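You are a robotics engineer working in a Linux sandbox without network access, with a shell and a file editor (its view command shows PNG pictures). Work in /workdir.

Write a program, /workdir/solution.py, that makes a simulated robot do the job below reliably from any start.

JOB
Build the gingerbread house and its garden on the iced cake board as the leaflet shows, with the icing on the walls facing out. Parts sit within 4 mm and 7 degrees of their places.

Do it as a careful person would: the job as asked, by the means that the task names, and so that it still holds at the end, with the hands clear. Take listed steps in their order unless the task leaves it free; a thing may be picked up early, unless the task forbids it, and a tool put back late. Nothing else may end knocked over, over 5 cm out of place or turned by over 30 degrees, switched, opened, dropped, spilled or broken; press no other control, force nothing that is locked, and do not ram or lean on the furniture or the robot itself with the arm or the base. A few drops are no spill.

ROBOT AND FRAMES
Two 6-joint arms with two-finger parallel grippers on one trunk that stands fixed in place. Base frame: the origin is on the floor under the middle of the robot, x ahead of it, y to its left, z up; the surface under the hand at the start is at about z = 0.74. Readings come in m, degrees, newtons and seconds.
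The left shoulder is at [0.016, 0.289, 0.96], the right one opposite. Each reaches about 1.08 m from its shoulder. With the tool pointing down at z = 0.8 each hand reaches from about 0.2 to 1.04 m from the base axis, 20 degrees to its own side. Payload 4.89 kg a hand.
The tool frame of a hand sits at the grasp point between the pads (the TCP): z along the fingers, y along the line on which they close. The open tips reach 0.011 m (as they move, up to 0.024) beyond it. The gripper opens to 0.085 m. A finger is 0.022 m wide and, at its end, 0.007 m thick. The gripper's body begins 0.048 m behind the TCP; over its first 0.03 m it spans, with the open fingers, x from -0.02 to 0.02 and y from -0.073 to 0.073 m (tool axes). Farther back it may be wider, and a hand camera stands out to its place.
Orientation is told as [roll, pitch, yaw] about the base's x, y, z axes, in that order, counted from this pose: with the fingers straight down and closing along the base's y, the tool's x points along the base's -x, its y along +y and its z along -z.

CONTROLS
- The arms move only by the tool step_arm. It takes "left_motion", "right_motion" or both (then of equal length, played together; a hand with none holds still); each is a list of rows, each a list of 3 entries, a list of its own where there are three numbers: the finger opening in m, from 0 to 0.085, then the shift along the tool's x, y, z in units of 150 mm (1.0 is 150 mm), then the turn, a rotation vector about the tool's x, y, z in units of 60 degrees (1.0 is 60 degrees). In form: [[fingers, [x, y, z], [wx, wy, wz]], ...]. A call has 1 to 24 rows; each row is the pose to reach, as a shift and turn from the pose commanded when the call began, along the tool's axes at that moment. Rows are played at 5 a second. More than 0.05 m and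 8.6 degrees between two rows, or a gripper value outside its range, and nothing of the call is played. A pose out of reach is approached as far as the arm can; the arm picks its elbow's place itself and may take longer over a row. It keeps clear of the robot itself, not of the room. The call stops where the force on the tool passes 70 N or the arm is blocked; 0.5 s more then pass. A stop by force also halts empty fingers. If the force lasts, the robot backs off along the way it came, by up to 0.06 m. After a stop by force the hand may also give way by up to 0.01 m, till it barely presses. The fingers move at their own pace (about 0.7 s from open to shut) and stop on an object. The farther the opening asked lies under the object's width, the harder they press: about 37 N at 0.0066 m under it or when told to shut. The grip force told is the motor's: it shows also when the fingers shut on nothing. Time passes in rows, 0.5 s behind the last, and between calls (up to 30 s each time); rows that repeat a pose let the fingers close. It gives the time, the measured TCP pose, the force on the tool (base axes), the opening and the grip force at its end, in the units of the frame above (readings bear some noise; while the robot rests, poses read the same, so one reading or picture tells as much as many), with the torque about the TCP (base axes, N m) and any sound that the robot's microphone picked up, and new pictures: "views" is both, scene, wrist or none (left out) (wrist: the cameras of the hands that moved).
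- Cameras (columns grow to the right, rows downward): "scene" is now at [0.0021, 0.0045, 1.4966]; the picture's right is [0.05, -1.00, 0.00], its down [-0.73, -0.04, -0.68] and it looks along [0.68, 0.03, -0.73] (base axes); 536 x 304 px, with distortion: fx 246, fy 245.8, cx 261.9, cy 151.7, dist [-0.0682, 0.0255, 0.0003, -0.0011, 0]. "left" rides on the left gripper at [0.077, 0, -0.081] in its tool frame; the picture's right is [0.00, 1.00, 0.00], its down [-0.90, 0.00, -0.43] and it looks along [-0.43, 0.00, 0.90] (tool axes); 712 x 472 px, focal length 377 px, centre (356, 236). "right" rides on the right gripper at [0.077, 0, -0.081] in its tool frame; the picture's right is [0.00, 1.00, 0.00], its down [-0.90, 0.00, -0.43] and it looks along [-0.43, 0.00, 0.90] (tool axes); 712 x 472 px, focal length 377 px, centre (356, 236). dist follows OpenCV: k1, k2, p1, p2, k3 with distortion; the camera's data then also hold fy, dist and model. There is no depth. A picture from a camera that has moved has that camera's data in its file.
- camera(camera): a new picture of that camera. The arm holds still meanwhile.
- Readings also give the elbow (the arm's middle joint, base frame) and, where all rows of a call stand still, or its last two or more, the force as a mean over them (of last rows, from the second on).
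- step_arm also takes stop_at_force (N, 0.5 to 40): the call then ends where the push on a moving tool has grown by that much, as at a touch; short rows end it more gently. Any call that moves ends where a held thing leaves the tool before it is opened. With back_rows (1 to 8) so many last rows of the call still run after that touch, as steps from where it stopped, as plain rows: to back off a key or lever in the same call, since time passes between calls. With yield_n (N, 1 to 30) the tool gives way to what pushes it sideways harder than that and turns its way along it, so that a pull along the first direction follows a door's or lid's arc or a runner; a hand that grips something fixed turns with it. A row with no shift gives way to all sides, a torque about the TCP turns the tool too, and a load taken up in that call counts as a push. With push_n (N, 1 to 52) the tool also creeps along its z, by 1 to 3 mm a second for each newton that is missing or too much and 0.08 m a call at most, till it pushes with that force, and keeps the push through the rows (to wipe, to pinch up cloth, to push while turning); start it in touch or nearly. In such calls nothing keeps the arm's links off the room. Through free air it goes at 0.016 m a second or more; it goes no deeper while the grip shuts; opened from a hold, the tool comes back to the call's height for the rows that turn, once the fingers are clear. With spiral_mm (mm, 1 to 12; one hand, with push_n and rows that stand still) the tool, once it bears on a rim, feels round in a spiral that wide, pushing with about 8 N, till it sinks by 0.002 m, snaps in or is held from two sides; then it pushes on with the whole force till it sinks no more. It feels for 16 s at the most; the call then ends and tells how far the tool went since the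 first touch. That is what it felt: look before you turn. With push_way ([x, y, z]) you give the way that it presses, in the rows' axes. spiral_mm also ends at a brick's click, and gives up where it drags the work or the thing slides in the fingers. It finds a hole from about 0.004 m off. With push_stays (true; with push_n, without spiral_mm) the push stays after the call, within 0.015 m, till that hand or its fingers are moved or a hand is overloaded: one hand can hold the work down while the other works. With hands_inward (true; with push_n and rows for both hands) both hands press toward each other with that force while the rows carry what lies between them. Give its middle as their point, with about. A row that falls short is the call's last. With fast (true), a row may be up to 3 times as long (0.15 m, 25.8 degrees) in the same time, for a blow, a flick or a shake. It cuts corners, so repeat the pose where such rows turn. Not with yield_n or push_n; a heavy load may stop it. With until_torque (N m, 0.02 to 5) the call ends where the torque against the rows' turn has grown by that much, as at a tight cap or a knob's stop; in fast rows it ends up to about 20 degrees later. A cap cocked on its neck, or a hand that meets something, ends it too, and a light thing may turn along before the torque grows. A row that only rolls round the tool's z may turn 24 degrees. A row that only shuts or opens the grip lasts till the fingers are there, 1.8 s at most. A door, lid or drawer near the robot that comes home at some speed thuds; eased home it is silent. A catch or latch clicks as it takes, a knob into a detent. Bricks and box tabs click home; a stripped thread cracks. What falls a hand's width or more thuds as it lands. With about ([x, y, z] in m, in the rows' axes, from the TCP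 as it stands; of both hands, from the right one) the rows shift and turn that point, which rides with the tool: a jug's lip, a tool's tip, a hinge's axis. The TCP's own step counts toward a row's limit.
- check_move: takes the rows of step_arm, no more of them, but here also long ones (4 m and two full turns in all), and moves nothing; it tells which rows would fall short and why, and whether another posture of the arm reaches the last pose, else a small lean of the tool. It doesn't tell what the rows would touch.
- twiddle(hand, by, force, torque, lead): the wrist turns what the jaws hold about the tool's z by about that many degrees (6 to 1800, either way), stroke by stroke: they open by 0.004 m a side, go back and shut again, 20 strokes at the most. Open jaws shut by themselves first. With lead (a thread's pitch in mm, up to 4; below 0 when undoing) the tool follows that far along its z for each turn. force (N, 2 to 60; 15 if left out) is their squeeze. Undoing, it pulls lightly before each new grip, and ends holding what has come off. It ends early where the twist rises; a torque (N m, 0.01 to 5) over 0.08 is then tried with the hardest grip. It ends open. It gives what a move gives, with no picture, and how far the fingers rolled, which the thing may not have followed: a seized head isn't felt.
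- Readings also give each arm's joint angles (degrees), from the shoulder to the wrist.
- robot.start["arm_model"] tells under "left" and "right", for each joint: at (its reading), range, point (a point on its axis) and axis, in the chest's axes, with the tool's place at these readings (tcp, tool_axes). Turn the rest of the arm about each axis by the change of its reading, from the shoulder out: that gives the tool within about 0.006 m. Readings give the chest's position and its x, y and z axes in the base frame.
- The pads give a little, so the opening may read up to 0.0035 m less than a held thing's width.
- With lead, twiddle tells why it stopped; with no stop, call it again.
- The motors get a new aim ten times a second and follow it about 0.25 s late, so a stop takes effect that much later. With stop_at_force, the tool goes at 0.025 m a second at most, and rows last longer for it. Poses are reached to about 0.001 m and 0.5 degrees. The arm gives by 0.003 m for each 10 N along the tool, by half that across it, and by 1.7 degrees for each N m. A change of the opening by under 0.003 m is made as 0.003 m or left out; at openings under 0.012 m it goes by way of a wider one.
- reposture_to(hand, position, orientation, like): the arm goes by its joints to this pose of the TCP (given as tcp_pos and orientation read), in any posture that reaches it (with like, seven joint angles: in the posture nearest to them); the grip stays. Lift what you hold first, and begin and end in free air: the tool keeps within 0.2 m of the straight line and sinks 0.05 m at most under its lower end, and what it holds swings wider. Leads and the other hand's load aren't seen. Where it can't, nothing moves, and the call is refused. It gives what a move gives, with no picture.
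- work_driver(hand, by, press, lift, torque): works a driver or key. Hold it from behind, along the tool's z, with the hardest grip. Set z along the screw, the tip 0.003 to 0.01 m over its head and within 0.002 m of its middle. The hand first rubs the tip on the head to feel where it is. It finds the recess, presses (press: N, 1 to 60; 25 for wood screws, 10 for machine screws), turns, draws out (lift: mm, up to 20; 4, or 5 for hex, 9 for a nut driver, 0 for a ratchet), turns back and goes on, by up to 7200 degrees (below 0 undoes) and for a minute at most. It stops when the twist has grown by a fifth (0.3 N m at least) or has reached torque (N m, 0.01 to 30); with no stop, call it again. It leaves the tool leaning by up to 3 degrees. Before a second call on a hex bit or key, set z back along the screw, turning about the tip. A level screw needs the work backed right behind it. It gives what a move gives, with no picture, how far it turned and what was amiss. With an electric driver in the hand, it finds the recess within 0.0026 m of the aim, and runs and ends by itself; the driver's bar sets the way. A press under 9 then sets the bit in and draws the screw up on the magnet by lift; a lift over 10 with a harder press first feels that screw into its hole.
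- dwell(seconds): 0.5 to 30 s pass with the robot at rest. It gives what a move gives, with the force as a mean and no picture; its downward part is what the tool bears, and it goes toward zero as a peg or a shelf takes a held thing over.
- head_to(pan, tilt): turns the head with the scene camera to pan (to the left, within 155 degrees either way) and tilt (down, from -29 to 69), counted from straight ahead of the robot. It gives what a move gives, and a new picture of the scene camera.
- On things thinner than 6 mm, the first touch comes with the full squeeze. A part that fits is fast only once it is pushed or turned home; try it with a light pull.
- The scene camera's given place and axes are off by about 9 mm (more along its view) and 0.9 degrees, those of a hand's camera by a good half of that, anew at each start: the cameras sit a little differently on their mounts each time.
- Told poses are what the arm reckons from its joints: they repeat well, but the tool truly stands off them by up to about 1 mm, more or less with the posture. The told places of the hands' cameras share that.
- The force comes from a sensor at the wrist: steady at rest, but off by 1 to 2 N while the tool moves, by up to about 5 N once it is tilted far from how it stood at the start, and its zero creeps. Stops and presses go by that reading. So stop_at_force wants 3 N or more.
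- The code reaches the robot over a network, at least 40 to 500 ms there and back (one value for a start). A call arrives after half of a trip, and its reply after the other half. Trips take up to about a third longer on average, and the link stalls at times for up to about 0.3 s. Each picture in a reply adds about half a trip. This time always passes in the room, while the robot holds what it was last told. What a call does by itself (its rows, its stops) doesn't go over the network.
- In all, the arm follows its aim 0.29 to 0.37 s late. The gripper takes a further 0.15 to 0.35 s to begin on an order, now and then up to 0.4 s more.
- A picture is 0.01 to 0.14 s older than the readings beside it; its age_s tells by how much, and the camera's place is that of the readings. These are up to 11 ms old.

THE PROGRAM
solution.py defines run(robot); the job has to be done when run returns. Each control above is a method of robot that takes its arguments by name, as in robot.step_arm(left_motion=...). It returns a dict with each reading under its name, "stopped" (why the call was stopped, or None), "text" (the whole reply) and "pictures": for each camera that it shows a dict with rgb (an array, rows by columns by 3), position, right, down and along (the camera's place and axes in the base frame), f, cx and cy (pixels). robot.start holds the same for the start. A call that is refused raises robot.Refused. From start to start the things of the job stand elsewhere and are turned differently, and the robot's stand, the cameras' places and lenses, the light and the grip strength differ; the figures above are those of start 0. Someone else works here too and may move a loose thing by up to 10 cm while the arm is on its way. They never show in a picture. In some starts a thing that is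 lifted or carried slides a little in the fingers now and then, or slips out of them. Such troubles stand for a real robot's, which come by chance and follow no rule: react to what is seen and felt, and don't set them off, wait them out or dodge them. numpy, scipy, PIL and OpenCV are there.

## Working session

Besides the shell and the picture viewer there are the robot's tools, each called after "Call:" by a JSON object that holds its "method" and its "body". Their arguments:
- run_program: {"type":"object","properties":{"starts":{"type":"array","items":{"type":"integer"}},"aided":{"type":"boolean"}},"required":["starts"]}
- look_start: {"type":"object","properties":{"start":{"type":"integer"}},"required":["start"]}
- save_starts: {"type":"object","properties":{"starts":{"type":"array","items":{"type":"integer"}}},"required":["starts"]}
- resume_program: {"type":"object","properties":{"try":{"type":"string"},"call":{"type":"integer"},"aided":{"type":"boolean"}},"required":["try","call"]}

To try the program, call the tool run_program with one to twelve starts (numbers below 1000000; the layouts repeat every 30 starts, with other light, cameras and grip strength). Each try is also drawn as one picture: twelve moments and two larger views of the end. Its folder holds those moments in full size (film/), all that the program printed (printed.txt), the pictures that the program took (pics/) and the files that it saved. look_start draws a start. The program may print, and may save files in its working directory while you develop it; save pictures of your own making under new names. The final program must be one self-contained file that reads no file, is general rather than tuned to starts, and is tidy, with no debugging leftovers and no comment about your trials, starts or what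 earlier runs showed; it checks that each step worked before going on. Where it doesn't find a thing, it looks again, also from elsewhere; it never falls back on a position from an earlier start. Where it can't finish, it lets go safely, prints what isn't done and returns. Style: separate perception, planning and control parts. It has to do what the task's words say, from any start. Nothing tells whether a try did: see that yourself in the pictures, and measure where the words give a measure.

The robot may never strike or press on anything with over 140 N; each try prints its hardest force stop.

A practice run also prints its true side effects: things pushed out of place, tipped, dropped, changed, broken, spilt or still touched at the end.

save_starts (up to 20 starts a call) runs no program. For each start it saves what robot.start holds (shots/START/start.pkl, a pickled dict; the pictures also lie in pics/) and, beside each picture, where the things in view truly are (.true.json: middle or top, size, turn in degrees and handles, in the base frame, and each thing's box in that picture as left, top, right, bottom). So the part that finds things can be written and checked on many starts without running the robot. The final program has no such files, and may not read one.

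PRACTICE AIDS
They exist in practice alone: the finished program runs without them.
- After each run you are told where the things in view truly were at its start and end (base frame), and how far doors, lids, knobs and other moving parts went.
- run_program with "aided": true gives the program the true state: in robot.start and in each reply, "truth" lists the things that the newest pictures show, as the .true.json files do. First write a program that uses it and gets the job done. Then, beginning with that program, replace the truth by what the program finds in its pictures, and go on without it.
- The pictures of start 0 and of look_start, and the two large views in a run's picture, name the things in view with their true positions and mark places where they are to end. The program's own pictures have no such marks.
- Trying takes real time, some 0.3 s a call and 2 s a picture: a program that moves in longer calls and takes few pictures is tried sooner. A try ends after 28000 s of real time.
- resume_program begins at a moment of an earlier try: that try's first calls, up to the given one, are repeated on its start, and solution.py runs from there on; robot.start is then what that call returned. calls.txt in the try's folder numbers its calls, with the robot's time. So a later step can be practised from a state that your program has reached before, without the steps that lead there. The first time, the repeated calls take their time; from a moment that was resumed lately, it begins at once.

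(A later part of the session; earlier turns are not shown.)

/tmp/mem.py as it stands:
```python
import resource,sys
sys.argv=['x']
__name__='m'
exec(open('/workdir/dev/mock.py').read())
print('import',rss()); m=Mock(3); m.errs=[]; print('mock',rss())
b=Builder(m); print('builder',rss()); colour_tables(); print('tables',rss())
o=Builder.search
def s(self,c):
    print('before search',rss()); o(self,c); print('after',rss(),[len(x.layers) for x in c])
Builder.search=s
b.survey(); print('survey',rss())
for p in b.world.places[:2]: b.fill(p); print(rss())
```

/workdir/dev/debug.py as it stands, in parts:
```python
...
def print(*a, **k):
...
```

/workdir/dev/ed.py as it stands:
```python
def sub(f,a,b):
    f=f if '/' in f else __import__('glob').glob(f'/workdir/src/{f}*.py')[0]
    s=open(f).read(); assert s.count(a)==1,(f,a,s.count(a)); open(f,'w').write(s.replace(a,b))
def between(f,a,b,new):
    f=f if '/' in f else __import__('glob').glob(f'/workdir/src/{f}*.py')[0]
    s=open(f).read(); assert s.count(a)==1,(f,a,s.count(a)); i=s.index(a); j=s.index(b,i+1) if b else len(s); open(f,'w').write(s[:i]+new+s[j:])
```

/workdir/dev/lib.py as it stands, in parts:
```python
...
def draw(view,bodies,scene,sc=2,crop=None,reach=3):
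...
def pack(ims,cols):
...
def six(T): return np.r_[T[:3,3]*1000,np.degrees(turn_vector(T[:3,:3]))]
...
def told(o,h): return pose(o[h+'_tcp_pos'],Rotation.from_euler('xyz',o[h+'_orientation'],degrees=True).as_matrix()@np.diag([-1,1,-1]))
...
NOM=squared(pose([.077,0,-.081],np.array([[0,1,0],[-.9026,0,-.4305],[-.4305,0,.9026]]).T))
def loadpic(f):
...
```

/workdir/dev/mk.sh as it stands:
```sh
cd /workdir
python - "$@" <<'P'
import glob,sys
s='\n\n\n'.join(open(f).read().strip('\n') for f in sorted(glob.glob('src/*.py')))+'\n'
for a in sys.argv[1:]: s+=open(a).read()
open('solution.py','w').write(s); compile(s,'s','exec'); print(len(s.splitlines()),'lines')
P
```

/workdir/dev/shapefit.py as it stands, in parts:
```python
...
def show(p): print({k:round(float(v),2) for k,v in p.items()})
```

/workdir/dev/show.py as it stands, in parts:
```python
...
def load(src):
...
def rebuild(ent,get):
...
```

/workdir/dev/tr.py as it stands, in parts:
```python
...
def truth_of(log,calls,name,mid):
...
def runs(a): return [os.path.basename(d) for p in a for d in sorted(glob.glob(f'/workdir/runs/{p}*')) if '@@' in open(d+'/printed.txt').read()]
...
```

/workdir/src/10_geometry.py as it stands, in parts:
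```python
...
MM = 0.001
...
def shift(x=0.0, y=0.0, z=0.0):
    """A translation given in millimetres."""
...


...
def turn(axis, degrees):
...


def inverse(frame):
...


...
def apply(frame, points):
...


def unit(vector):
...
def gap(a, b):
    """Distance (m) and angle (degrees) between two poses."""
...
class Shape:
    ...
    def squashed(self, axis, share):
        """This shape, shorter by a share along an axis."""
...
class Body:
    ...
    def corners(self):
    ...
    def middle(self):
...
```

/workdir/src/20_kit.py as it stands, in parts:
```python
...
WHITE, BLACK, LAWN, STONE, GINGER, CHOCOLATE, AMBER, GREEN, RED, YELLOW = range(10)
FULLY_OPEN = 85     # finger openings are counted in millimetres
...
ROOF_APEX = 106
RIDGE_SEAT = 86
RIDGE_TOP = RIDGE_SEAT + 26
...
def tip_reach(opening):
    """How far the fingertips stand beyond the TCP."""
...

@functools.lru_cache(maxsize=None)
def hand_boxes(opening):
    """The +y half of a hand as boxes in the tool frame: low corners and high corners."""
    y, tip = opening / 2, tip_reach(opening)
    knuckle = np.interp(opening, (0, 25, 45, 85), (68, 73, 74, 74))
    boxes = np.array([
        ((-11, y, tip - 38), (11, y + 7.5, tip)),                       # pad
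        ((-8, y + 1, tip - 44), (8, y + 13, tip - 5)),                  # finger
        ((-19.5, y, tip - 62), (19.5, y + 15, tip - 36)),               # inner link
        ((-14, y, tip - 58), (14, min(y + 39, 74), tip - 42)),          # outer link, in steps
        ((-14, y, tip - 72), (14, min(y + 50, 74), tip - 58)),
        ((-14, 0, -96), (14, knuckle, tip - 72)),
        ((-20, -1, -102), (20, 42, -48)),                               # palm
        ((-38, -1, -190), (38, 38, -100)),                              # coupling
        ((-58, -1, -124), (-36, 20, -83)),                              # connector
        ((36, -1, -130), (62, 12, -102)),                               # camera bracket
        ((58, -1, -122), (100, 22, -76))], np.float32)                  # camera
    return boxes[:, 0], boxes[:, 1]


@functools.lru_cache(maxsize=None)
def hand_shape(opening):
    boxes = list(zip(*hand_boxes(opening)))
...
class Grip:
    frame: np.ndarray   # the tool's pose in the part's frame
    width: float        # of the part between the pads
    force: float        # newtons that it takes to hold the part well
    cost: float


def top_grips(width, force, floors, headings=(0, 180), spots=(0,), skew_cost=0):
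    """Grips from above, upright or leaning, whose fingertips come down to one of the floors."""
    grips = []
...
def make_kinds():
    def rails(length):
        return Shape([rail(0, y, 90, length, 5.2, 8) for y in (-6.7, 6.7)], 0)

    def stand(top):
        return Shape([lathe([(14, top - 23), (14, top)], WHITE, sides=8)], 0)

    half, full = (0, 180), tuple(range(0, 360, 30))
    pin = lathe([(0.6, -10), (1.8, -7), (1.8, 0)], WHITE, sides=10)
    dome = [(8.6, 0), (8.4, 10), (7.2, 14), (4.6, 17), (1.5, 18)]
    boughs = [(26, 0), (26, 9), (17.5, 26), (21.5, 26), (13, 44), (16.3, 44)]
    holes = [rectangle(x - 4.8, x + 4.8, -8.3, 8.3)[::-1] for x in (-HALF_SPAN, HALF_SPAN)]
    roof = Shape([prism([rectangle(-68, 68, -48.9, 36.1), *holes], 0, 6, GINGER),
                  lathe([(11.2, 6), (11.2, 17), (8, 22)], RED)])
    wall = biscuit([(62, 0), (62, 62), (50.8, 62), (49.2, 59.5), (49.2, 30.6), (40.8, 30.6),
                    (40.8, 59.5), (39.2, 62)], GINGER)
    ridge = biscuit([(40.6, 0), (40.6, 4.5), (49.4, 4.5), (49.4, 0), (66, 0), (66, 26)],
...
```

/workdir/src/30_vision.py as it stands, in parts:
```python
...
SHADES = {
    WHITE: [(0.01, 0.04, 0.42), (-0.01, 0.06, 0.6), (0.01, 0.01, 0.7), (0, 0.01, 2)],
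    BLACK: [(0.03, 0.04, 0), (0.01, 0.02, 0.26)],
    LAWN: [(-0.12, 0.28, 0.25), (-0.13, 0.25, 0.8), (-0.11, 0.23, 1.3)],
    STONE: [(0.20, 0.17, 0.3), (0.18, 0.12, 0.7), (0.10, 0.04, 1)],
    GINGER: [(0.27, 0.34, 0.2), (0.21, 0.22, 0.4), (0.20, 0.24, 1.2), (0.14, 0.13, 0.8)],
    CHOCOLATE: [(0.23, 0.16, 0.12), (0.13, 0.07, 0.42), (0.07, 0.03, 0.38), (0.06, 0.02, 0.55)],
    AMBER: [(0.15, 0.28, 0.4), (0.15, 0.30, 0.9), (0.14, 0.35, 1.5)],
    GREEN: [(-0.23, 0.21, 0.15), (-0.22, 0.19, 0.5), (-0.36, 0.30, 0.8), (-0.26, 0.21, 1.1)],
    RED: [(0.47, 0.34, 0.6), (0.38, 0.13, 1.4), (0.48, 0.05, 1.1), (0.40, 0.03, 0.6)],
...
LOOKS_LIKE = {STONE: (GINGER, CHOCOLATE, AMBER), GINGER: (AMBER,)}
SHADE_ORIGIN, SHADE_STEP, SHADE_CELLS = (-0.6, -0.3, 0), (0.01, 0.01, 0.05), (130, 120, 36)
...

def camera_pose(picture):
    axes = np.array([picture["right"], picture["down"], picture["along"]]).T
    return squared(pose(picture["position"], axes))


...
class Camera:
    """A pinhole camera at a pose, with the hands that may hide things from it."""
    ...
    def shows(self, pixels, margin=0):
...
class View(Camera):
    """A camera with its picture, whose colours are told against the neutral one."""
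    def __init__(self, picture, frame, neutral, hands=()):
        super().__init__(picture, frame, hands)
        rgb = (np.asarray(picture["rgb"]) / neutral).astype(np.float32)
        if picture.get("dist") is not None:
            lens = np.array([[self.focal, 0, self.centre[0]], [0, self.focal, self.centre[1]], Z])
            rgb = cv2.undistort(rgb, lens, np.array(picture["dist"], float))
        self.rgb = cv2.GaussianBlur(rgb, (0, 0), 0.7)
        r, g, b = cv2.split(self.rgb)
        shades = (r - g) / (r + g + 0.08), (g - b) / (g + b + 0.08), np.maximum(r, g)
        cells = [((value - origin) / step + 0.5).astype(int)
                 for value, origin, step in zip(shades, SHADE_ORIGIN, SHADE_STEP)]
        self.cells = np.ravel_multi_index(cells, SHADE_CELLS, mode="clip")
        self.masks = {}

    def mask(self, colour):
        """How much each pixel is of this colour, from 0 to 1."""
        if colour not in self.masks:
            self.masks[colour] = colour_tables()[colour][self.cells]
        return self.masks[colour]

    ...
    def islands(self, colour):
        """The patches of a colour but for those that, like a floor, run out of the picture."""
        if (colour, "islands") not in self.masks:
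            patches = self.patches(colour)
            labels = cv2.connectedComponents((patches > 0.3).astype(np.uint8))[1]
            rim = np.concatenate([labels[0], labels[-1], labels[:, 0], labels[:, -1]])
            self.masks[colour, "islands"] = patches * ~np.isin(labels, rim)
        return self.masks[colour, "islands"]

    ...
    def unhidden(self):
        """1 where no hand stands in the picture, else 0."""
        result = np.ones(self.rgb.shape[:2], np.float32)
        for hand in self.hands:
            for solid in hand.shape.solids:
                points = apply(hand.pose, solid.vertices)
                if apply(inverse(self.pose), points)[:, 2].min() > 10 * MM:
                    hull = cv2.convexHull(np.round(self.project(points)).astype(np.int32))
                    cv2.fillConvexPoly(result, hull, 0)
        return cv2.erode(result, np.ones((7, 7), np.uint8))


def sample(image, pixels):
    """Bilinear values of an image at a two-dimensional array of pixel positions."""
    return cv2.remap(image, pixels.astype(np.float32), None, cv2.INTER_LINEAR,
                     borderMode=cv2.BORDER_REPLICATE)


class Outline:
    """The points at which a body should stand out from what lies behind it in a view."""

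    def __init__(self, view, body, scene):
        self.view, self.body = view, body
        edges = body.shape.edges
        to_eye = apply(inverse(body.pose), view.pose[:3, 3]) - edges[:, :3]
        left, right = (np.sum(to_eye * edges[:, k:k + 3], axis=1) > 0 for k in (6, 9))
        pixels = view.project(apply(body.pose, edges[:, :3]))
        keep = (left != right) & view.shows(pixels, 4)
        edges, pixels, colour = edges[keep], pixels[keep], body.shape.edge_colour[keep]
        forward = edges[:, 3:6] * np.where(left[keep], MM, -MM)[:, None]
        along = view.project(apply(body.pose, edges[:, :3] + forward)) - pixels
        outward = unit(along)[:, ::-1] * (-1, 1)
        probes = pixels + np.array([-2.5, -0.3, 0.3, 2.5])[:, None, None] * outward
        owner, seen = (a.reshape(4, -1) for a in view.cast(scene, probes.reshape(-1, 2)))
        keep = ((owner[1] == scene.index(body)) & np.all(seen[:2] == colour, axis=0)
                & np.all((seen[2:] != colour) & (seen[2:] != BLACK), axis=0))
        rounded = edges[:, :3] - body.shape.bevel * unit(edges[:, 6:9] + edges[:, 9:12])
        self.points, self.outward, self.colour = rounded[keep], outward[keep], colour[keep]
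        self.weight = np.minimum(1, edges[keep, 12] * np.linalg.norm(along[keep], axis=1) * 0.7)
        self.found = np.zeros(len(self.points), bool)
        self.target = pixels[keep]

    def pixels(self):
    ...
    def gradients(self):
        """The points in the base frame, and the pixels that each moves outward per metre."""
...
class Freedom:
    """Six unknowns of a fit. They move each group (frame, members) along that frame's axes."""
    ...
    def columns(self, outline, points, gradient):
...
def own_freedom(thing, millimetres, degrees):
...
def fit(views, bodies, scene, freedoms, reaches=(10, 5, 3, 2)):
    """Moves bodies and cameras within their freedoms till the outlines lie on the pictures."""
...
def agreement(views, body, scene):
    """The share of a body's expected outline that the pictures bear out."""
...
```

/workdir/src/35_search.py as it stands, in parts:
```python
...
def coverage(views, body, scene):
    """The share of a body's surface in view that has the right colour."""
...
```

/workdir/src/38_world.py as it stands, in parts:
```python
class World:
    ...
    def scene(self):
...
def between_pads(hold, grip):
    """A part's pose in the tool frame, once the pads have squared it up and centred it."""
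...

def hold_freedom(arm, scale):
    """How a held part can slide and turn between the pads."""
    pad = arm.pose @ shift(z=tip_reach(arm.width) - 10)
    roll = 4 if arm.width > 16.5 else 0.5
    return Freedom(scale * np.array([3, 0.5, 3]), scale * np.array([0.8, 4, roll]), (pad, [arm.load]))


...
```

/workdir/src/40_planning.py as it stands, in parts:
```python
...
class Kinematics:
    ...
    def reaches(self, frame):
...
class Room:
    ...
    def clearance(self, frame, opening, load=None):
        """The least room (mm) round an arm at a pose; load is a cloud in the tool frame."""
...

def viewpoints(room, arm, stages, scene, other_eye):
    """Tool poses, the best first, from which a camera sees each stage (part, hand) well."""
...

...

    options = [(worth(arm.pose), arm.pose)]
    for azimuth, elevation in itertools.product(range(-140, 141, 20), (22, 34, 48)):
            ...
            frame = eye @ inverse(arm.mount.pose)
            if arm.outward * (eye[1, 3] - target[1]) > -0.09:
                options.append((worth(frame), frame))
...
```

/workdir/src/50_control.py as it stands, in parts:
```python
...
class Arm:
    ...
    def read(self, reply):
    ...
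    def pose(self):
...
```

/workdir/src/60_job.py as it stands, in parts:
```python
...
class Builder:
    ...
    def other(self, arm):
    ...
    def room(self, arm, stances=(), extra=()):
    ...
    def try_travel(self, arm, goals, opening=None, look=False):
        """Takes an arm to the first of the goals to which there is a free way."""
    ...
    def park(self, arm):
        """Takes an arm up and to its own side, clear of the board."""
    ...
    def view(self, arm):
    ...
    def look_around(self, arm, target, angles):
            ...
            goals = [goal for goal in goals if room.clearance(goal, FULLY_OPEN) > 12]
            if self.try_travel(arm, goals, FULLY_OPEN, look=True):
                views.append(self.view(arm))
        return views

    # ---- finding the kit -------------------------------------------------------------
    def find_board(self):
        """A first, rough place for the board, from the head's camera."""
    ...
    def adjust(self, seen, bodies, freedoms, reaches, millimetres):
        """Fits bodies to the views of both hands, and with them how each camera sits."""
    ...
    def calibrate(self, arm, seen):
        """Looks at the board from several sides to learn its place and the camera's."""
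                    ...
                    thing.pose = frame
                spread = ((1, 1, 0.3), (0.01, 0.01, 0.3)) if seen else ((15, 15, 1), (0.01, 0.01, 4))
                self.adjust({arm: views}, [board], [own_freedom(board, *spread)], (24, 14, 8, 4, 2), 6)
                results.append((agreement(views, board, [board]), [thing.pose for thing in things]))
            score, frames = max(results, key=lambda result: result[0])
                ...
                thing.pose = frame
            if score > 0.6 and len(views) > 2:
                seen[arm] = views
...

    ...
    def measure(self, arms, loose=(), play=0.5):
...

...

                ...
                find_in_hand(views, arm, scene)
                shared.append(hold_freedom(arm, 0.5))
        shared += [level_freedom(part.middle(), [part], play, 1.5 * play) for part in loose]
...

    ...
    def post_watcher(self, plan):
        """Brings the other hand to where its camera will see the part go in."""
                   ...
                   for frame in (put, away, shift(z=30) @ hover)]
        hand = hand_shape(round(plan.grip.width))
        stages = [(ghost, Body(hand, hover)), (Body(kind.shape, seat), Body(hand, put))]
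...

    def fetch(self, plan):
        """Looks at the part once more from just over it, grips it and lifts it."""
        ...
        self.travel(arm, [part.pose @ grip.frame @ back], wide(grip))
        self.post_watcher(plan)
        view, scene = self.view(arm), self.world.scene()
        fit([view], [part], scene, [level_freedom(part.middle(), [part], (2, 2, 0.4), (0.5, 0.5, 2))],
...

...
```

```bash
cd /workdir; export OMP_NUM_THREADS=1 OPENBLAS_NUM_THREADS=1; cat > dev/moved.py <<'E'
"""things that moved while no hand was near, and true slides in the hand"""
import sys; __name__='x'
exec(open('/workdir/dev/tr.py').read())
for r in runs(_a):
    log,SN,get=load(r); known=[]
    for n,name,kw,o in log:
        t=o.get('truth') or []; t=t['things'] if isinstance(t,dict) else t
        hands=[np.array(o[h+'_tcp_pos']) for h in('left','right') if h+'_tcp_pos' in o] or hands
        for x in t:
            c=np.array(x['centre']); same=[k for k in known if k[0]==x['name']]
            k=min(same,key=lambda k:np.linalg.norm(k[1]-c)) if same else None
            if k and np.linalg.norm(k[1]-c)<.004: k[2]=n; continue
            full=len(same)>={'gumdrop':3}.get(x['name'],2 if any(s in x['name'] for s in('wall','roof','tree','fence')) else 1)
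            if full and min(np.linalg.norm(h-c) for h in hands)>.06: print(r,'call',n,o.get('time_s'),x['name'],k[1],k[3],'last seen',k[2],'->',c,x['yaw'],x['tilt'],'hands',*hands)
            known.append([x['name'],c,n,x['yaw']])
E
python dev/moved.py 015 016
```

```text
015_start100 call 342 None biscuit fence [ 0.66 -0.32  0.77] -90.0 last seen 177 -> [0.51 0.13 0.77] -85.0 0 hands [0.38 0.13 0.89] [0.52 0.02 0.8 ]
015_start101 call 331 None tall tree half [0.84 0.08 0.79] -81.0 last seen 331 -> [0.62 0.04 0.79] -80.0 0 hands [0.74 0.3  0.87] [0.76 0.17 0.78]
015_start101 call 344 None biscuit fence [ 0.81 -0.32  0.77] -90.0 last seen 279 -> [0.76 0.17 0.77] -170.0 0 hands [0.63 0.28 0.87] [0.65 0.15 0.8 ]
015_start102 call 325 None tall tree half [ 0.81 -0.24  0.79] -90.0 last seen 263 -> [ 0.74 -0.14  0.79] -1.0 0 hands [0.49 0.03 0.88] [ 0.63 -0.08  0.8 ]
015_start103 call 329 None tall tree half [0.69 0.01 0.79] -88.0 last seen 329 -> [0.47 0.   0.79] -88.0 0 hands [0.53 0.24 0.86] [0.52 0.12 0.8 ]
016_start112 call 353 None tall tree half [ 0.61 -0.03  0.79] -92.0 last seen 353 -> [ 0.38 -0.02  0.79] -91.0 0 hands [0.53 0.21 0.86] [0.56 0.08 0.8 ]
016_start113 call 320 None tall tree half [ 0.81 -0.2   0.79] -90.0 last seen 277 -> [ 0.68 -0.08  0.79] 4.0 0 hands [0.66 0.17 0.87] [0.56 0.08 0.8 ]
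016_start113 call 339 None biscuit fence [ 0.76 -0.36  0.77] -90.0 last seen 127 -> [0.56 0.08 0.77] -86.0 0 hands [0.43 0.08 0.89] [ 0.57 -0.03  0.8 ]
016_start114 call 100 271.4 chocolate ridge bar [0.66 0.31 0.76] -91.0 last seen 99 -> [0.72 0.3  0.76] -91.0 0 hands [0.66 0.31 0.82] [ 0.75 -0.04  0.92]
016_start114 call 101 274.5 chocolate ridge bar [0.72 0.3  0.76] -91.0 last seen 100 -> [0.74 0.3  0.76] -91.0 0 hands [0.66 0.31 0.82] [0.62 0.   0.95]
016_start114 call 402 950.5 biscuit fence [ 0.63 -0.01  0.77] 6.0 last seen 402 -> [0.74 0.01 0.77] 6.0 0 hands [0.78 0.15 0.89] [0.81 0.03 0.83]
```

```bash
cd /workdir; export OMP_NUM_THREADS=1 OPENBLAS_NUM_THREADS=1; rm -f v/a.png; cat > /tmp/d.py <<'E'
import sys; __name__='x'
exec(open('/workdir/dev/show.py').read())
ims=[]
for r in ('015_start100','015_start102','016_start108','016_start113','016_start104','015_start103'):
    log,SN,get=load(r)
    for nm in('chimney','green gumdrop','yellow gumdrop','red gumdrop'):
        ent=[e for e in SN if e[0]=='measure '+nm][0]
        views,board,ps,hs=rebuild(ent,get); p=[p for p in ps if p.state=='held'][0]; v=views[0]; v.rgb=v.rgb*1.6
        ims.append(draw(v,[],[board]+ps+hs,3,(p.pose[:3,3],80,80)))
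cv2.imwrite('/workdir/v/a.png',pack(ims,6))
E
python /tmp/d.py
```

```text
(no output)
```

View /workdir/v/a.png

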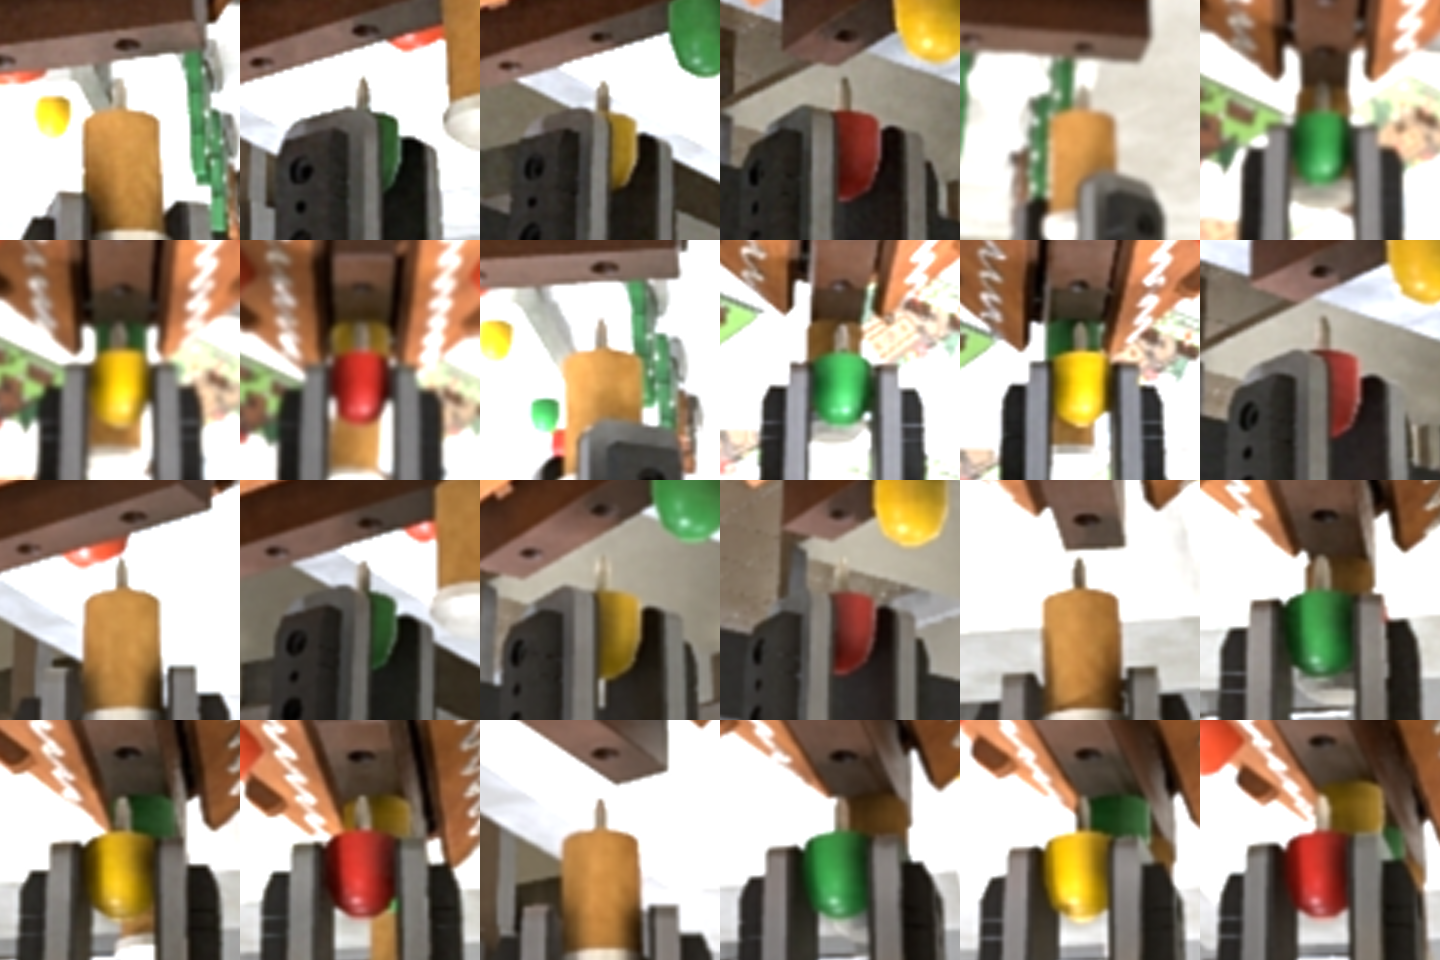

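```bash
cd /workdir; export OMP_NUM_THREADS=1 OPENBLAS_NUM_THREADS=1; cp -r src old/src_016; python - <<'E'
exec(open('dev/ed.py').read())
sub('20','RIDGE_SEAT = 86','RIDGE_SEAT = 85')
sub('20','(1.8, 0)], WHITE, sides=10)','(1.8, 0)], BLACK, sides=10)')
sub('30','LAWN: [(-0.12, 0.28, 0.25), (-0.13, 0.25, 0.8)','LAWN: [(-0.10, 0.28, 0.35), (-0.12, 0.25, 0.75)')
sub('30','GREEN: [(-0.23, 0.21, 0.15), (-0.22, 0.19, 0.5), (-0.36, 0.30, 0.8), (-0.26, 0.21, 1.1)],','''GREEN: [(-0.17, 0.27, 0.05), (-0.19, 0.15, 0.3), (-0.28, 0.25, 0.4), (-0.36, 0.30, 0.8),
            (-0.26, 0.21, 1.1)],''')
sub('30','(0.06, 0.02, 0.55)],','(0.07, 0.02, 0.62)],')
between('30','@functools.lru_cache(maxsize=None)\ndef colour_tables','def camera_pose','''@functools.lru_cache(maxsize=None)
def colour_tables():
    """For each material and each cell of the shades: how surely (0 to 255) it is of it."""
    weights = np.float32([1, 1, 0.15])
    cells = np.indices(SHADE_CELLS, np.float32).reshape(3, -1).T
    cells = (cells * np.float32(SHADE_STEP) + np.float32(SHADE_ORIGIN)) * weights
    distance = {}
    for colour, shades in SHADES.items():
        distance[colour], shades = np.float32(np.inf), np.float32(shades) * weights
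        for a, b in zip(shades, shades[1:]):
            share = np.clip((cells - a) @ (b - a) / np.sum((b - a) ** 2), 0, 1)[:, None]
            distance[colour] = np.minimum(distance[colour],
                                          np.linalg.norm(cells - a - share * (b - a), axis=1))
    tables = {}
    for colour in SHADES:
        rivals = set(SHADES) - {colour, STONE, *LOOKS_LIKE.get(colour, ())}
        lead = np.min([distance[rival] for rival in rivals], axis=0) - distance[colour]
        tables[colour] = (255 * np.clip(0.5 + lead / 0.06, 0, 1)).astype(np.uint8)
    return tables


''')
sub('30','mode="clip")','mode="clip").astype(np.int32)')
sub('30','of this colour, from 0 to 1."""','of this colour, from 0 to 255."""')
sub('30','(patches > 0.3)','(patches > 75)')
sub('30','''"""1 where no hand stands in the picture, else 0."""
        result = np.ones(self.rgb.shape[:2], np.float32)''','''"""The mask of where no hand stands in the picture."""
        result = np.full(self.rgb.shape[:2], 255, np.uint8)''')
between('30','def sample(','class Outline','''def sample(image, pixels):
    """Bilinear values of an image at a grid of pixel positions; of a mask, from 0 to 1."""
    values = cv2.remap(image, pixels.astype(np.float32), None, cv2.INTER_LINEAR,
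                       borderMode=cv2.BORDER_REPLICATE)
    return values / np.float32(255 if image.dtype == np.uint8 else 1)


''')
sub('30','keep = (left != right) & view.shows(pixels, 4)','keep = (left != right) & view.shows(pixels, 4) & (body.shape.edge_colour != BLACK)')
between('38','def hold_freedom',None,'''def hold_freedom(tool, width, part, scale):
    """How a held part can slide and turn between the pads."""
    pad, roll = tool @ shift(z=tip_reach(width) - 10), 4 if width > 16.5 else 0.5
    return Freedom(scale * np.array([3, 0.6, 3]), scale * np.array([0.8, 3, roll]), (pad, [part]))


def find_in_hand(views, arm, scene):
    """Fits a held part, which may have slid in the fingers; gives how well it then matches."""
    part, pad = arm.load, arm.pose @ shift(z=tip_reach(arm.width) - 10)
    known = part.pose

    def fitted(slide, pitch, scale, reaches, bonus=0.0):
        part.pose = pad @ shift(z=slide) @ turn(Y, pitch) @ inverse(pad) @ known
        fit(views, [part], scene, [hold_freedom(arm.pose, arm.width, part, scale)], reaches)
        return agreement(views, part, scene) * coverage(views, part, scene) + bonus, part.pose

    results = [fitted(0, 0, 0.25, (4, 2), bonus=0.06)]
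    for slide, pitch in ((0, 0), (5, 0), (-5, 0), (10, 0), (3, 9), (3, -9), (8, 18), (8, -18)):
        results.append(fitted(slide, pitch, 1, (10, 6, 4, 2)))
        if max(score for score, _ in results) > 0.65:
            break
    score, part.pose = max(results, key=lambda result: result[0])
    return score
''')
sub('60','hold_freedom(arm, 0.5)','hold_freedom(arm.pose, arm.width, arm.load, 0.25)')
between('40','def viewpoints(','    options = [(worth','''def insight(camera, part, scene, freedom):
    """What a camera's view of a part would tell about the unknowns of a freedom."""
    outline = Outline(camera, part, [*scene, part])
    rows = freedom.columns(outline, *outline.gradients())
    return (rows.T * outline.weight) @ rows / 16


def doubt(part, freedom, information):
    """The mean square (mm) by which a part's corners would then still be in doubt."""
    arms = apply(inverse(freedom.groups[0][0]), part.corners())
    rows = np.vstack([np.hstack([np.tile(axis, (len(arms), 1)), np.cross(arms, axis)])
                      for axis in (X, Y, Z)]) * freedom.spread / MM
    return np.sum(rows.T * np.linalg.solve(np.eye(6) + information, rows.T)) / len(arms)


def viewpoints(room, arm, scene, plan, part_poses):
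    """Tool poses, the best first, from which an arm can watch the other one put a part in."""
    stages = []
    for frame in part_poses:
        part, tool = Body(plan.part.kind.shape, frame), frame @ plan.grip.frame
        hand = Body(hand_shape(round(plan.grip.width)), tool)
        freedom = hold_freedom(tool, plan.grip.width, part, 1)
        camera = Camera(plan.arm.lens, tool @ plan.arm.mount.pose, [hand])
        stages.append((part, hand, freedom, 0.3 * insight(camera, part, scene, freedom)))
    target = np.mean([part.middle() for part, *_ in stages], axis=0)

    def worth(frame):
        if not (room.kinematics.reaches(frame) and room.clearance(frame, FULLY_OPEN) > 20):
            return 0
        eye, own_hand = frame @ arm.mount.pose, Body(hand_shape(FULLY_OPEN), frame)
        left = sum(doubt(part, freedom, known
                         + insight(Camera(arm.lens, eye, [hand, own_hand]), part, scene, freedom))
                   for part, hand, freedom, known in stages)
        aim, way = unit(target - eye[:3, 3]) @ eye[:3, 2], gap(frame, arm.pose)[0]
        return max(0, aim) ** 4 / np.sqrt(left) / (1 + 0.6 * way + 0.1 * (way > 0))

''')
sub('40','> -0.09:','> -0.2:')
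between('60','        hand = hand_shape(round(plan.grip.width))','    def fetch','''        goals = viewpoints(self.room(watcher, stances, [ghost]), watcher, self.world.scene(),
                           plan, [ghost.pose, seat])
        return self.try_travel(watcher, goals[:4], FULLY_OPEN)

''')
sub('60','''        self.post_watcher(plan)
''','''        plan.watched = self.post_watcher(plan)
        if not plan.watched:
            self.park(self.other(arm))
''')
sub('60','''look=True)

        def seat():''','''look=True)
        plan.watched = plan.watched or self.post_watcher(plan)

        def seat():''')
sub('40','''    cost: float


def pose_cost''','''    cost: float
    watched: bool = False


def pose_cost''')
sub('60','''                self.adjust({arm: views}, [board], [own_freedom(board, *spread)], (24, 14, 8, 4, 2), 6)
''','''                for reaches in ((24, 24, 14, 8), (14, 8, 4, 2)):
                    self.adjust({arm: views}, [board], [own_freedom(board, *spread)], reaches, 6)
''')
sub('60','score > 0.6 and','score > 0.72 and')
E
python /tmp/mem.py
cat > /tmp/g.py <<'E'
exec(open('/workdir/dev/lib.py').read())
import os
class R: pass
for d in sorted(glob.glob('/workdir/runs/01[56]*')):
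    n=int(d.split('start')[1]); r=R(); r.start=pickle.load(open(f'/workdir/shots/{n%30}/start.pkl','rb'))
    for c in('left','right','scene'): r.start['pictures'][c]={**r.start['pictures'][c],**loadpic(f'{d}/pics/000_{c}.png')}
    b=Builder(r); b.find_board(); seen={}; out=[]
    for arm in b.arms:
        arm.mount.pose=NOM
        P=[loadpic(f) for f in sorted(glob.glob(f'{d}/pics/*{arm.side}.png'))[1:5]]
        b.look_around=lambda *a:[View(p,camera_pose(p),arm.neutral,[Body(hand_shape(85),camera_pose(p)@inverse(NOM))]) for p in P]
        b.calibrate(arm,seen); out+=[round(agreement(seen[arm],b.world.board,[b.world.board]),2),six(b.world.board.pose)[[0,1,2,5]]]
    print(n,*out)
E
python /tmp/g.py
```

```text
import (83, 83, 0.4)
mock (149, 122, 1.2)
builder (149, 123, 1.5)
tables (175, 162, 1.8)
before search (271, 244, 6.9)
after (276, 276, 18.0) [16, 16]
survey (294, 294, 20.5)
(300, 300, 23.2)
(300, 300, 25.6)
100 0.96 [593.84  81.19 748.93 -84.3 ] 0.9 [593.    80.83 748.85 -84.14]
101 0.89 [ 721.69   82.82  749.31 -170.08] 0.91 [ 722.41   83.25  749.23 -169.74]
102 0.89 [707.9  -26.67 748.24 -90.75] 0.94 [708.07 -26.71 748.11 -90.52]
103 0.94 [ 574.92   38.21  748.6  -177.45] 0.95 [ 575.4    37.23  748.52 -177.32]
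104 0.94 [623.47  58.93 748.83 177.12] 0.93 [624.13  58.52 748.84 177.4 ]
105 0.9 [549.97 -24.33 748.6  -89.11] 0.9 [549.35 -24.04 748.57 -88.88]
106 0.9 [547.24 -18.06 748.96 -85.88] 0.89 [546.13 -17.44 748.95 -85.55]
107 0.89 [629.34 -20.33 748.9  -90.07] 0.92 [629.65 -19.5  748.86 -89.94]
108 0.95 [607.26 -13.29 748.98 -93.79] 0.93 [605.55 -12.8  748.95 -93.66]
109 0.89 [573.2  -56.53 748.9  176.25] 0.9 [572.45 -56.86 748.84 176.46]
110 0.9 [490.84 121.93 748.45  -5.74] 0.92 [490.93 121.43 748.41  -5.35]
111 0.94 [653.9   84.38 748.83 178.87] 0.94 [654.19  83.44 748.82 179.14]
112 0.92 [497.09   3.33 748.99 177.96] 0.85 [498.     2.65 748.88 178.41]
113 0.94 [644.37  32.23 749.34 -86.1 ] 0.91 [644.67  31.49 749.3  -85.79]
114 0.94 [678.58  84.32 748.75   5.91] 0.89 [679.18  83.66 748.61   6.18]
115 0.91 [685.75  34.97 749.05 -88.57] 0.89 [685.97  34.86 748.99 -88.37]
```

```bash
cd /workdir; export OMP_NUM_THREADS=1 OPENBLAS_NUM_THREADS=1; sed -i 's/((15, 15, 1), (0.01/((15, 15, 0.6), (0.01/' src/60*; cat > dev/inhand.py <<'E'
import sys,types; __name__='x'
exec(open('/workdir/dev/tr.py').read())
rng=np.random.default_rng(0); E={}
for r in runs(_a):
    log,SN,get=load(r)
    for prev,ent in zip(SN,SN[1:]):
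        if not(prev[0].startswith('pick') and ent[0].startswith('measure')): continue
        try: views,board,ps,hs=rebuild(ent,get)
        except KeyError: continue
        i=[k for k,p in enumerate(ps) if p.state=='held'][0]; p=ps[i]; calls=[int(v.tag.split('_')[0]) for v in views]
        k=int(np.argmin([np.linalg.norm(h.pose[:3,3]-p.middle()) for h in views[0].hands])); side=('left','right')[k]
        c=min(calls)
        while log[c-1][3].get(side+'_opening',1)<log[c][3][side+'_opening']+.002: c-=1
        hold=inverse(told(log[c][3],side))@prev[3][i][1]; g=min(p.kind.grips,key=lambda g:gap(inverse(hold),g.frame)[1]+1000*gap(inverse(hold),g.frame)[0]); hold=between_pads(hold,g)
        arm=types.SimpleNamespace(load=p,pose=views[0].hands[k].pose,width=g.width); t=truth_of(log,calls,p.kind.name,p.middle())
        if p.kind.give: p.shape=p.kind.shape.squashed(hold[1,:3],p.kind.give)
        if not t: continue
        for mode in(0,1):
            pad=shift(z=tip_reach(g.width)-10); d=rng.uniform(-1,1,3)*(3,7,12)*mode
            p.pose=arm.pose@pad@shift(d[0],0,d[1])@turn(Y,d[2])@inverse(pad)@hold
            s=find_in_hand(views,arm,[board]+ps+hs); e=(p.middle()-t['centre'])*1000; tilt=np.degrees(np.arccos(min(1,p.pose[2,2])))-t['tilt']
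            E.setdefault((mode,p.kind.name),[]).append([*e,tilt,s])
            if np.linalg.norm(e)>2.5+mode or abs(tilt)>2.5+3*mode: print(r,calls,p.kind.name,d,e,round(tilt,1),round(s,2))
for n,e in sorted(E.items()): e=np.array(e); print(n,len(e),'mean',e.mean(0),'sd',e.std(0)[:4],'minscore',e[:,4].min().round(2))
E
python dev/inhand.py 015 016 & python dev/mock.py 5 24 > /tmp/m/b.log; wait; grep -E "MOCK|Trouble|Traceback|sits" /tmp/m/b.log
```

```text
015_start100 [192, 191] green gumdrop [ -1.56   5.27 -10.59] [0.26 0.94 0.24] 7.3 0.75
015_start100 [213, 212] yellow gumdrop [  1.78  -3.77 -10.75] [-2.05 -0.34  3.81] 10.8 0.79
015_start101 [186, 185] green gumdrop [ 0.56  4.88 -8.51] [-0.07  0.74 -0.08] 5.6 0.7
015_start102 [196, 195] yellow gumdrop [ 1.85 -0.16 11.73] [-0.76  0.31 -1.19] 7.9 0.76
015_start103 [178, 177] green gumdrop [-0.09  5.58 -9.94] [-0.32  0.78  0.58] 8.6 0.65
016_start104 [279, 278] tall tree half [-1.83  6.61  4.11] [ 0.29  2.3  -2.69] 0.3 0.68
016_start106 [227, 226] yellow gumdrop [ 2.83  5.57 11.06] [-0.71  0.13  1.13] 7.7 0.61
016_start112 [227, 226] yellow gumdrop [-2.92 -5.44 -8.13] [-0.33  0.28  0.16] 6.0 0.74
016_start114 [338, 337] tall tree half [ 1.97  4.97 -9.44] [-0.53  0.57 -2.07] 5.8 0.84
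(0, 'chimney') 11 mean [-0.05 -0.17  0.73  0.05  0.74] sd [0.26 0.5  0.53 0.99] minscore 0.64
(0, 'door gable') 11 mean [-0.4   0.1   0.02 -0.04  0.84] sd [0.48 0.37 0.35 0.33] minscore 0.69
(0, 'green gumdrop') 11 mean [-0.05  0.12  0.61 -0.42  0.8 ] sd [0.45 0.4  0.33 0.52] minscore 0.69
(0, 'lollipop') 11 mean [ 0.12  0.37  0.05 -0.82  0.8 ] sd [0.38 0.41 0.41 0.52] minscore 0.71
(0, 'low tree half') 22 mean [-0.25 -0.1   0.01 -0.34  0.94] sd [0.43 0.38 0.43 0.44] minscore 0.87
(0, 'red gumdrop') 11 mean [-0.31  0.18  0.71 -0.43  0.82] sd [0.35 0.4  0.46 0.56] minscore 0.72
(0, 'ridge bar') 11 mean [ 0.03  0.08  0.45 -0.2   0.85] sd [0.55 0.42 0.26 0.44] minscore 0.79
(0, 'roof panel') 21 mean [-0.19  0.    0.09  0.09  0.82] sd [0.42 0.38 0.44 0.2 ] minscore 0.72
(0, 'side wall') 22 mean [-0.22 -0.05 -0.04 -0.07  0.93] sd [0.44 0.35 0.39 0.41] minscore 0.83
(0, 'tall tree half') 12 mean [-0.1   0.19  0.07 -0.23  0.9 ] sd [0.39 0.36 0.36 0.51] minscore 0.74
(0, 'window gable') 11 mean [-0.21 -0.14 -0.04 -0.06  0.94] sd [0.49 0.21 0.36 0.41] minscore 0.84
(0, 'yellow gumdrop') 11 mean [-0.09 -0.13  0.59 -0.45  0.81] sd [0.36 0.21 0.45 0.82] minscore 0.64
(1, 'chimney') 11 mean [-0.12 -0.06  0.52  0.6   0.7 ] sd [0.33 0.75 0.68 1.67] minscore 0.59
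(1, 'door gable') 11 mean [-0.41  0.08  0.02  0.06  0.79] sd [0.4  0.45 0.37 0.27] minscore 0.64
(1, 'green gumdrop') 11 mean [0.04 0.39 0.39 3.53 0.72] sd [0.46 0.49 0.52 2.94] minscore 0.61
(1, 'lollipop') 11 mean [0.01 0.48 0.01 0.76 0.75] sd [0.32 0.68 0.39 1.03] minscore 0.65
(1, 'low tree half') 22 mean [-0.29 -0.05  0.04 -0.06  0.88] sd [0.44 0.39 0.4  0.57] minscore 0.8
(1, 'red gumdrop') 11 mean [-0.36  0.14  0.8   0.85  0.77] sd [0.36 0.35 0.61 1.37] minscore 0.68
(1, 'ridge bar') 11 mean [-0.    0.09  0.44 -0.19  0.79] sd [0.55 0.45 0.26 0.47] minscore 0.73
(1, 'roof panel') 21 mean [-0.24  0.02  0.05  0.24  0.76] sd [0.4  0.38 0.45 0.24] minscore 0.67
(1, 'side wall') 22 mean [-0.23 -0.09  0.02  0.1   0.87] sd [0.46 0.32 0.53 0.55] minscore 0.72
(1, 'tall tree half') 12 mean [-0.15  0.5  -0.21  0.7   0.83] sd [0.38 0.65 1.07 1.63] minscore 0.68
(1, 'window gable') 11 mean [-0.23 -0.17 -0.03  0.03  0.89] sd [0.42 0.21 0.36 0.36] minscore 0.82
(1, 'yellow gumdrop') 11 mean [-0.49 -0.01  0.84  4.69  0.73] sd [0.57 0.33 1.22 3.05] minscore 0.61
MOCK 5 placed 18 maxerr [1.7 2.8 2.5 2.3 0.6 1.4] sim 592 pics 144 calls 310 hits [] real 91
MOCK 24 placed 18 maxerr [1.1 2.6 2.1 2.4 1.5 1.4] sim 623 pics 148 calls 318 hits [] real 83
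```

```bash
cd /workdir; sh dev/mk.sh dev/debug.py
```

```text
1882 lines
```

Call:
{"method": "run_program", "body": {"starts": [115,116,117,118,119,120,121,122,124,125,126,127], "aided": true}}

```text
start 115: the program ran to its end; ended at 753 s after 370 calls; force stops 0; side effects: none; picture: runs/017_start115/film.png
truly, at the start (base frame, m): iced cake board middle [0.686, 0.035, 0.752], turned -89.0 degrees; side wall middle [0.637, 0.376, 0.781], turned -89.0 degrees; side wall middle [0.687, 0.377, 0.781], turned -89.0 degrees; door gable middle [0.747, 0.378, 0.799], turned -89.0 degrees; window gable middle [0.807, 0.379, 0.799], turned -89.0 degrees; roof panel middle [0.547, 0.314, 0.761], turned -180.0 degrees; roof panel middle [0.59, -0.28, 0.761], turned -90.0 degrees; chocolate ridge bar middle [0.664, 0.252, 0.763], turned -89.0 degrees; gumdrop middle [0.695, -0.33, 0.777], turned -90.0 degrees; gumdrop middle [0.695, -0.18, 0.777], turned -90.0 degrees; gumdrop middle [0.695, -0.28, 0.777], turned -90.0 degrees; wafer chimney middle [0.695, -0.23, 0.785], turned -90.0 degrees; swirl lollipop middle [0.696, -0.38, 0.794], turned -90.0 degrees; low tree half middle [0.76, -0.195, 0.78], turned -90.0 degrees; tall tree half middle [0.81, -0.195, 0.789], turned -90.0 degrees; low tree half middle [0.76, -0.28, 0.78], turned -90.0 degrees
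truly, at the end (base frame, m): iced cake board middle [0.686, 0.035, 0.752], turned -89.0 degrees; door gable middle [0.669, 0.034, 0.797], turned -88.0 degrees; window gable middle [0.759, 0.037, 0.797], turned -88.0 degrees; roof panel middle [0.713, 0.087, 0.825], turned -179.0 degrees; roof panel middle [0.716, -0.016, 0.825], turned 1.0 degrees; chocolate ridge bar middle [0.714, 0.035, 0.846], turned -88.0 degrees; gumdrop middle [0.667, 0.034, 0.863], turned -30.0 degrees; gumdrop middle [0.698, 0.035, 0.863], turned -58.0 degrees; gumdrop middle [0.73, 0.036, 0.863], turned -58.0 degrees; wafer chimney middle [0.762, 0.036, 0.872], turned -59.0 degrees; swirl lollipop middle [0.622, -0.09, 0.789], turned -89.0 degrees; low tree half middle [0.711, 0.147, 0.778], turned -88.0 degrees; tall tree half middle [0.712, 0.147, 0.787], turned 1.0 degrees; low tree half middle [0.717, -0.076, 0.778], turned -89.0 degrees; tall tree half middle [0.718, -0.076, 0.787], turned 1.0 degrees; biscuit fence middle [0.603, 0.088, 0.766], turned -89.0 degrees
                                                                                                                                                                                                                                                                                                                                                                                                                                                                                   
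                                                                                                                                                                                                                                                                                                                                                                                                                                                                                                                    
                                                                                                                                                                                                                                                                                                                                                                                                                                                                                                                    
                                                                                                                                                                                                                                                                                                                                                                                                                                                                                                                    
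                                                                                                                                                                                                                                                                                                                                                                                                                                                                                                                    
[370 753s c72] END built 18

start 116: the program ran to its end; ended at 767 s after 383 calls; force stops 0; side effects: none; picture: runs/017_start116/film.png
truly, at the start (base frame, m): iced cake board middle [0.544, 0.08, 0.752], turned -91.0 degrees; side wall middle [0.485, 0.453, 0.781], turned -92.0 degrees; side wall middle [0.535, 0.451, 0.781], turned -92.0 degrees; door gable middle [0.595, 0.449, 0.799], turned -92.0 degrees; window gable middle [0.655, 0.447, 0.799], turned -92.0 degrees; roof panel middle [0.379, 0.424, 0.761], turned -4.0 degrees; roof panel middle [0.441, -0.277, 0.761], turned 85.0 degrees; chocolate ridge bar middle [0.546, 0.328, 0.763], turned 108.0 degrees; gumdrop middle [0.534, -0.283, 0.777], turned -89.0 degrees; gumdrop middle [0.531, -0.133, 0.777], turned -89.0 degrees; gumdrop middle [0.533, -0.233, 0.777], turned -89.0 degrees; wafer chimney middle [0.532, -0.183, 0.785], turned -89.0 degrees; swirl lollipop middle [0.536, -0.333, 0.794], turned -89.0 degrees; low tree half middle [0.596, -0.147, 0.78], turned -89.0 degrees; tall tree half middle [0.646, -0.146, 0.789], turned -89.0 degrees; low tree half middle [0.598, -0.232, 0.78], turned -89.0 degrees
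truly, at the end (base frame, m): iced cake board middle [0.544, 0.08, 0.752], turned -91.0 degrees; side wall middle [0.571, 0.034, 0.779], turned -1.0 degrees; door gable middle [0.528, 0.081, 0.797], turned -91.0 degrees; window gable middle [0.617, 0.078, 0.797], turned -91.0 degrees; roof panel middle [0.574, 0.131, 0.825], turned 179.0 degrees; roof panel middle [0.571, 0.028, 0.825], turned -1.0 degrees; chocolate ridge bar middle [0.572, 0.08, 0.846], turned 89.0 degrees; gumdrop middle [0.524, 0.081, 0.863], turned -35.0 degrees; gumdrop middle [0.556, 0.08, 0.863], turned -60.0 degrees; gumdrop middle [0.588, 0.079, 0.863], turned -60.0 degrees; wafer chimney middle [0.62, 0.078, 0.871], turned -60.0 degrees; swirl lollipop middle [0.471, -0.041, 0.789], turned -91.0 degrees; low tree half middle [0.575, 0.191, 0.778], turned -92.0 degrees; tall tree half middle [0.57, -0.033, 0.787], turned 179.0 degrees; low tree half middle [0.57, -0.033, 0.778], turned -91.0 degrees; tall tree half middle [0.575, 0.191, 0.787], turned -2.0 degrees
                                                                                                                                                                                                                                                                                                                                                                                                                                                                                   
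                                                                                                                                                                                                                                                                                                                                                                                                                                                                                                                    
                                                                                                                                                                                                                                                                                                                                                                                                                                                                                                                    
                                                                                                                                                                                                                                                                                                                                                                                                                                                                                                                    
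                                                                                                                                                                                                                                                                                                                                                                                                                                                                                                                    
[383 766s c80] END built 18

start 117: the program ran to its end; ended at 898 s after 376 calls; force stops 0; side effects: house chimney broken; picture: runs/017_start117/film.png
truly, at the start (base frame, m): iced cake board middle [0.663, 0.046, 0.752], turned 176.0 degrees; side wall middle [0.64, 0.429, 0.781], turned -76.0 degrees; side wall middle [0.689, 0.441, 0.781], turned -76.0 degrees; door gable middle [0.747, 0.456, 0.799], turned -76.0 degrees; window gable middle [0.805, 0.471, 0.799], turned -76.0 degrees; roof panel middle [0.552, 0.395, 0.761], turned 90.0 degrees; roof panel middle [0.593, -0.189, 0.761], turned -111.0 degrees; chocolate ridge bar middle [0.695, 0.314, 0.763], turned -76.0 degrees; gumdrop middle [0.695, -0.28, 0.777], turned -90.0 degrees; gumdrop middle [0.695, -0.13, 0.777], turned -90.0 degrees; gumdrop middle [0.695, -0.23, 0.777], turned -90.0 degrees; wafer chimney middle [0.695, -0.18, 0.785], turned -90.0 degrees; swirl lollipop middle [0.696, -0.33, 0.794], turned -90.0 degrees; low tree half middle [0.76, -0.145, 0.78], turned -90.0 degrees; tall tree half middle [0.81, -0.145, 0.789], turned -90.0 degrees; low tree half middle [0.76, -0.23, 0.78], turned -90.0 degrees
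truly, at the end (base frame, m): iced cake board middle [0.663, 0.046, 0.752], turned 176.0 degrees; side wall middle [0.705, 0.016, 0.779], turned 87.0 degrees; side wall middle [0.616, 0.021, 0.779], turned -94.0 degrees; door gable middle [0.663, 0.064, 0.797], turned 176.0 degrees; window gable middle [0.658, -0.026, 0.797], turned 177.0 degrees; roof panel middle [0.712, 0.015, 0.825], turned 87.0 degrees; roof panel middle [0.609, 0.023, 0.825], turned -93.0 degrees; chocolate ridge bar middle [0.66, 0.018, 0.846], turned 177.0 degrees; gumdrop middle [0.662, 0.067, 0.863], turned -61.0 degrees; gumdrop middle [0.66, 0.034, 0.863], turned -63.0 degrees; gumdrop middle [0.659, 0.002, 0.863], turned -62.0 degrees; wafer chimney middle [-8.205, 12.297, -59.977], turned -89.0 degrees; swirl lollipop middle [0.546, 0.126, 0.789], turned -4.0 degrees; low tree half middle [0.773, 0.012, 0.778], turned -4.0 degrees; tall tree half middle [0.773, 0.012, 0.787], turned -94.0 degrees; low tree half middle [0.549, 0.026, 0.778], turned -4.0 degrees
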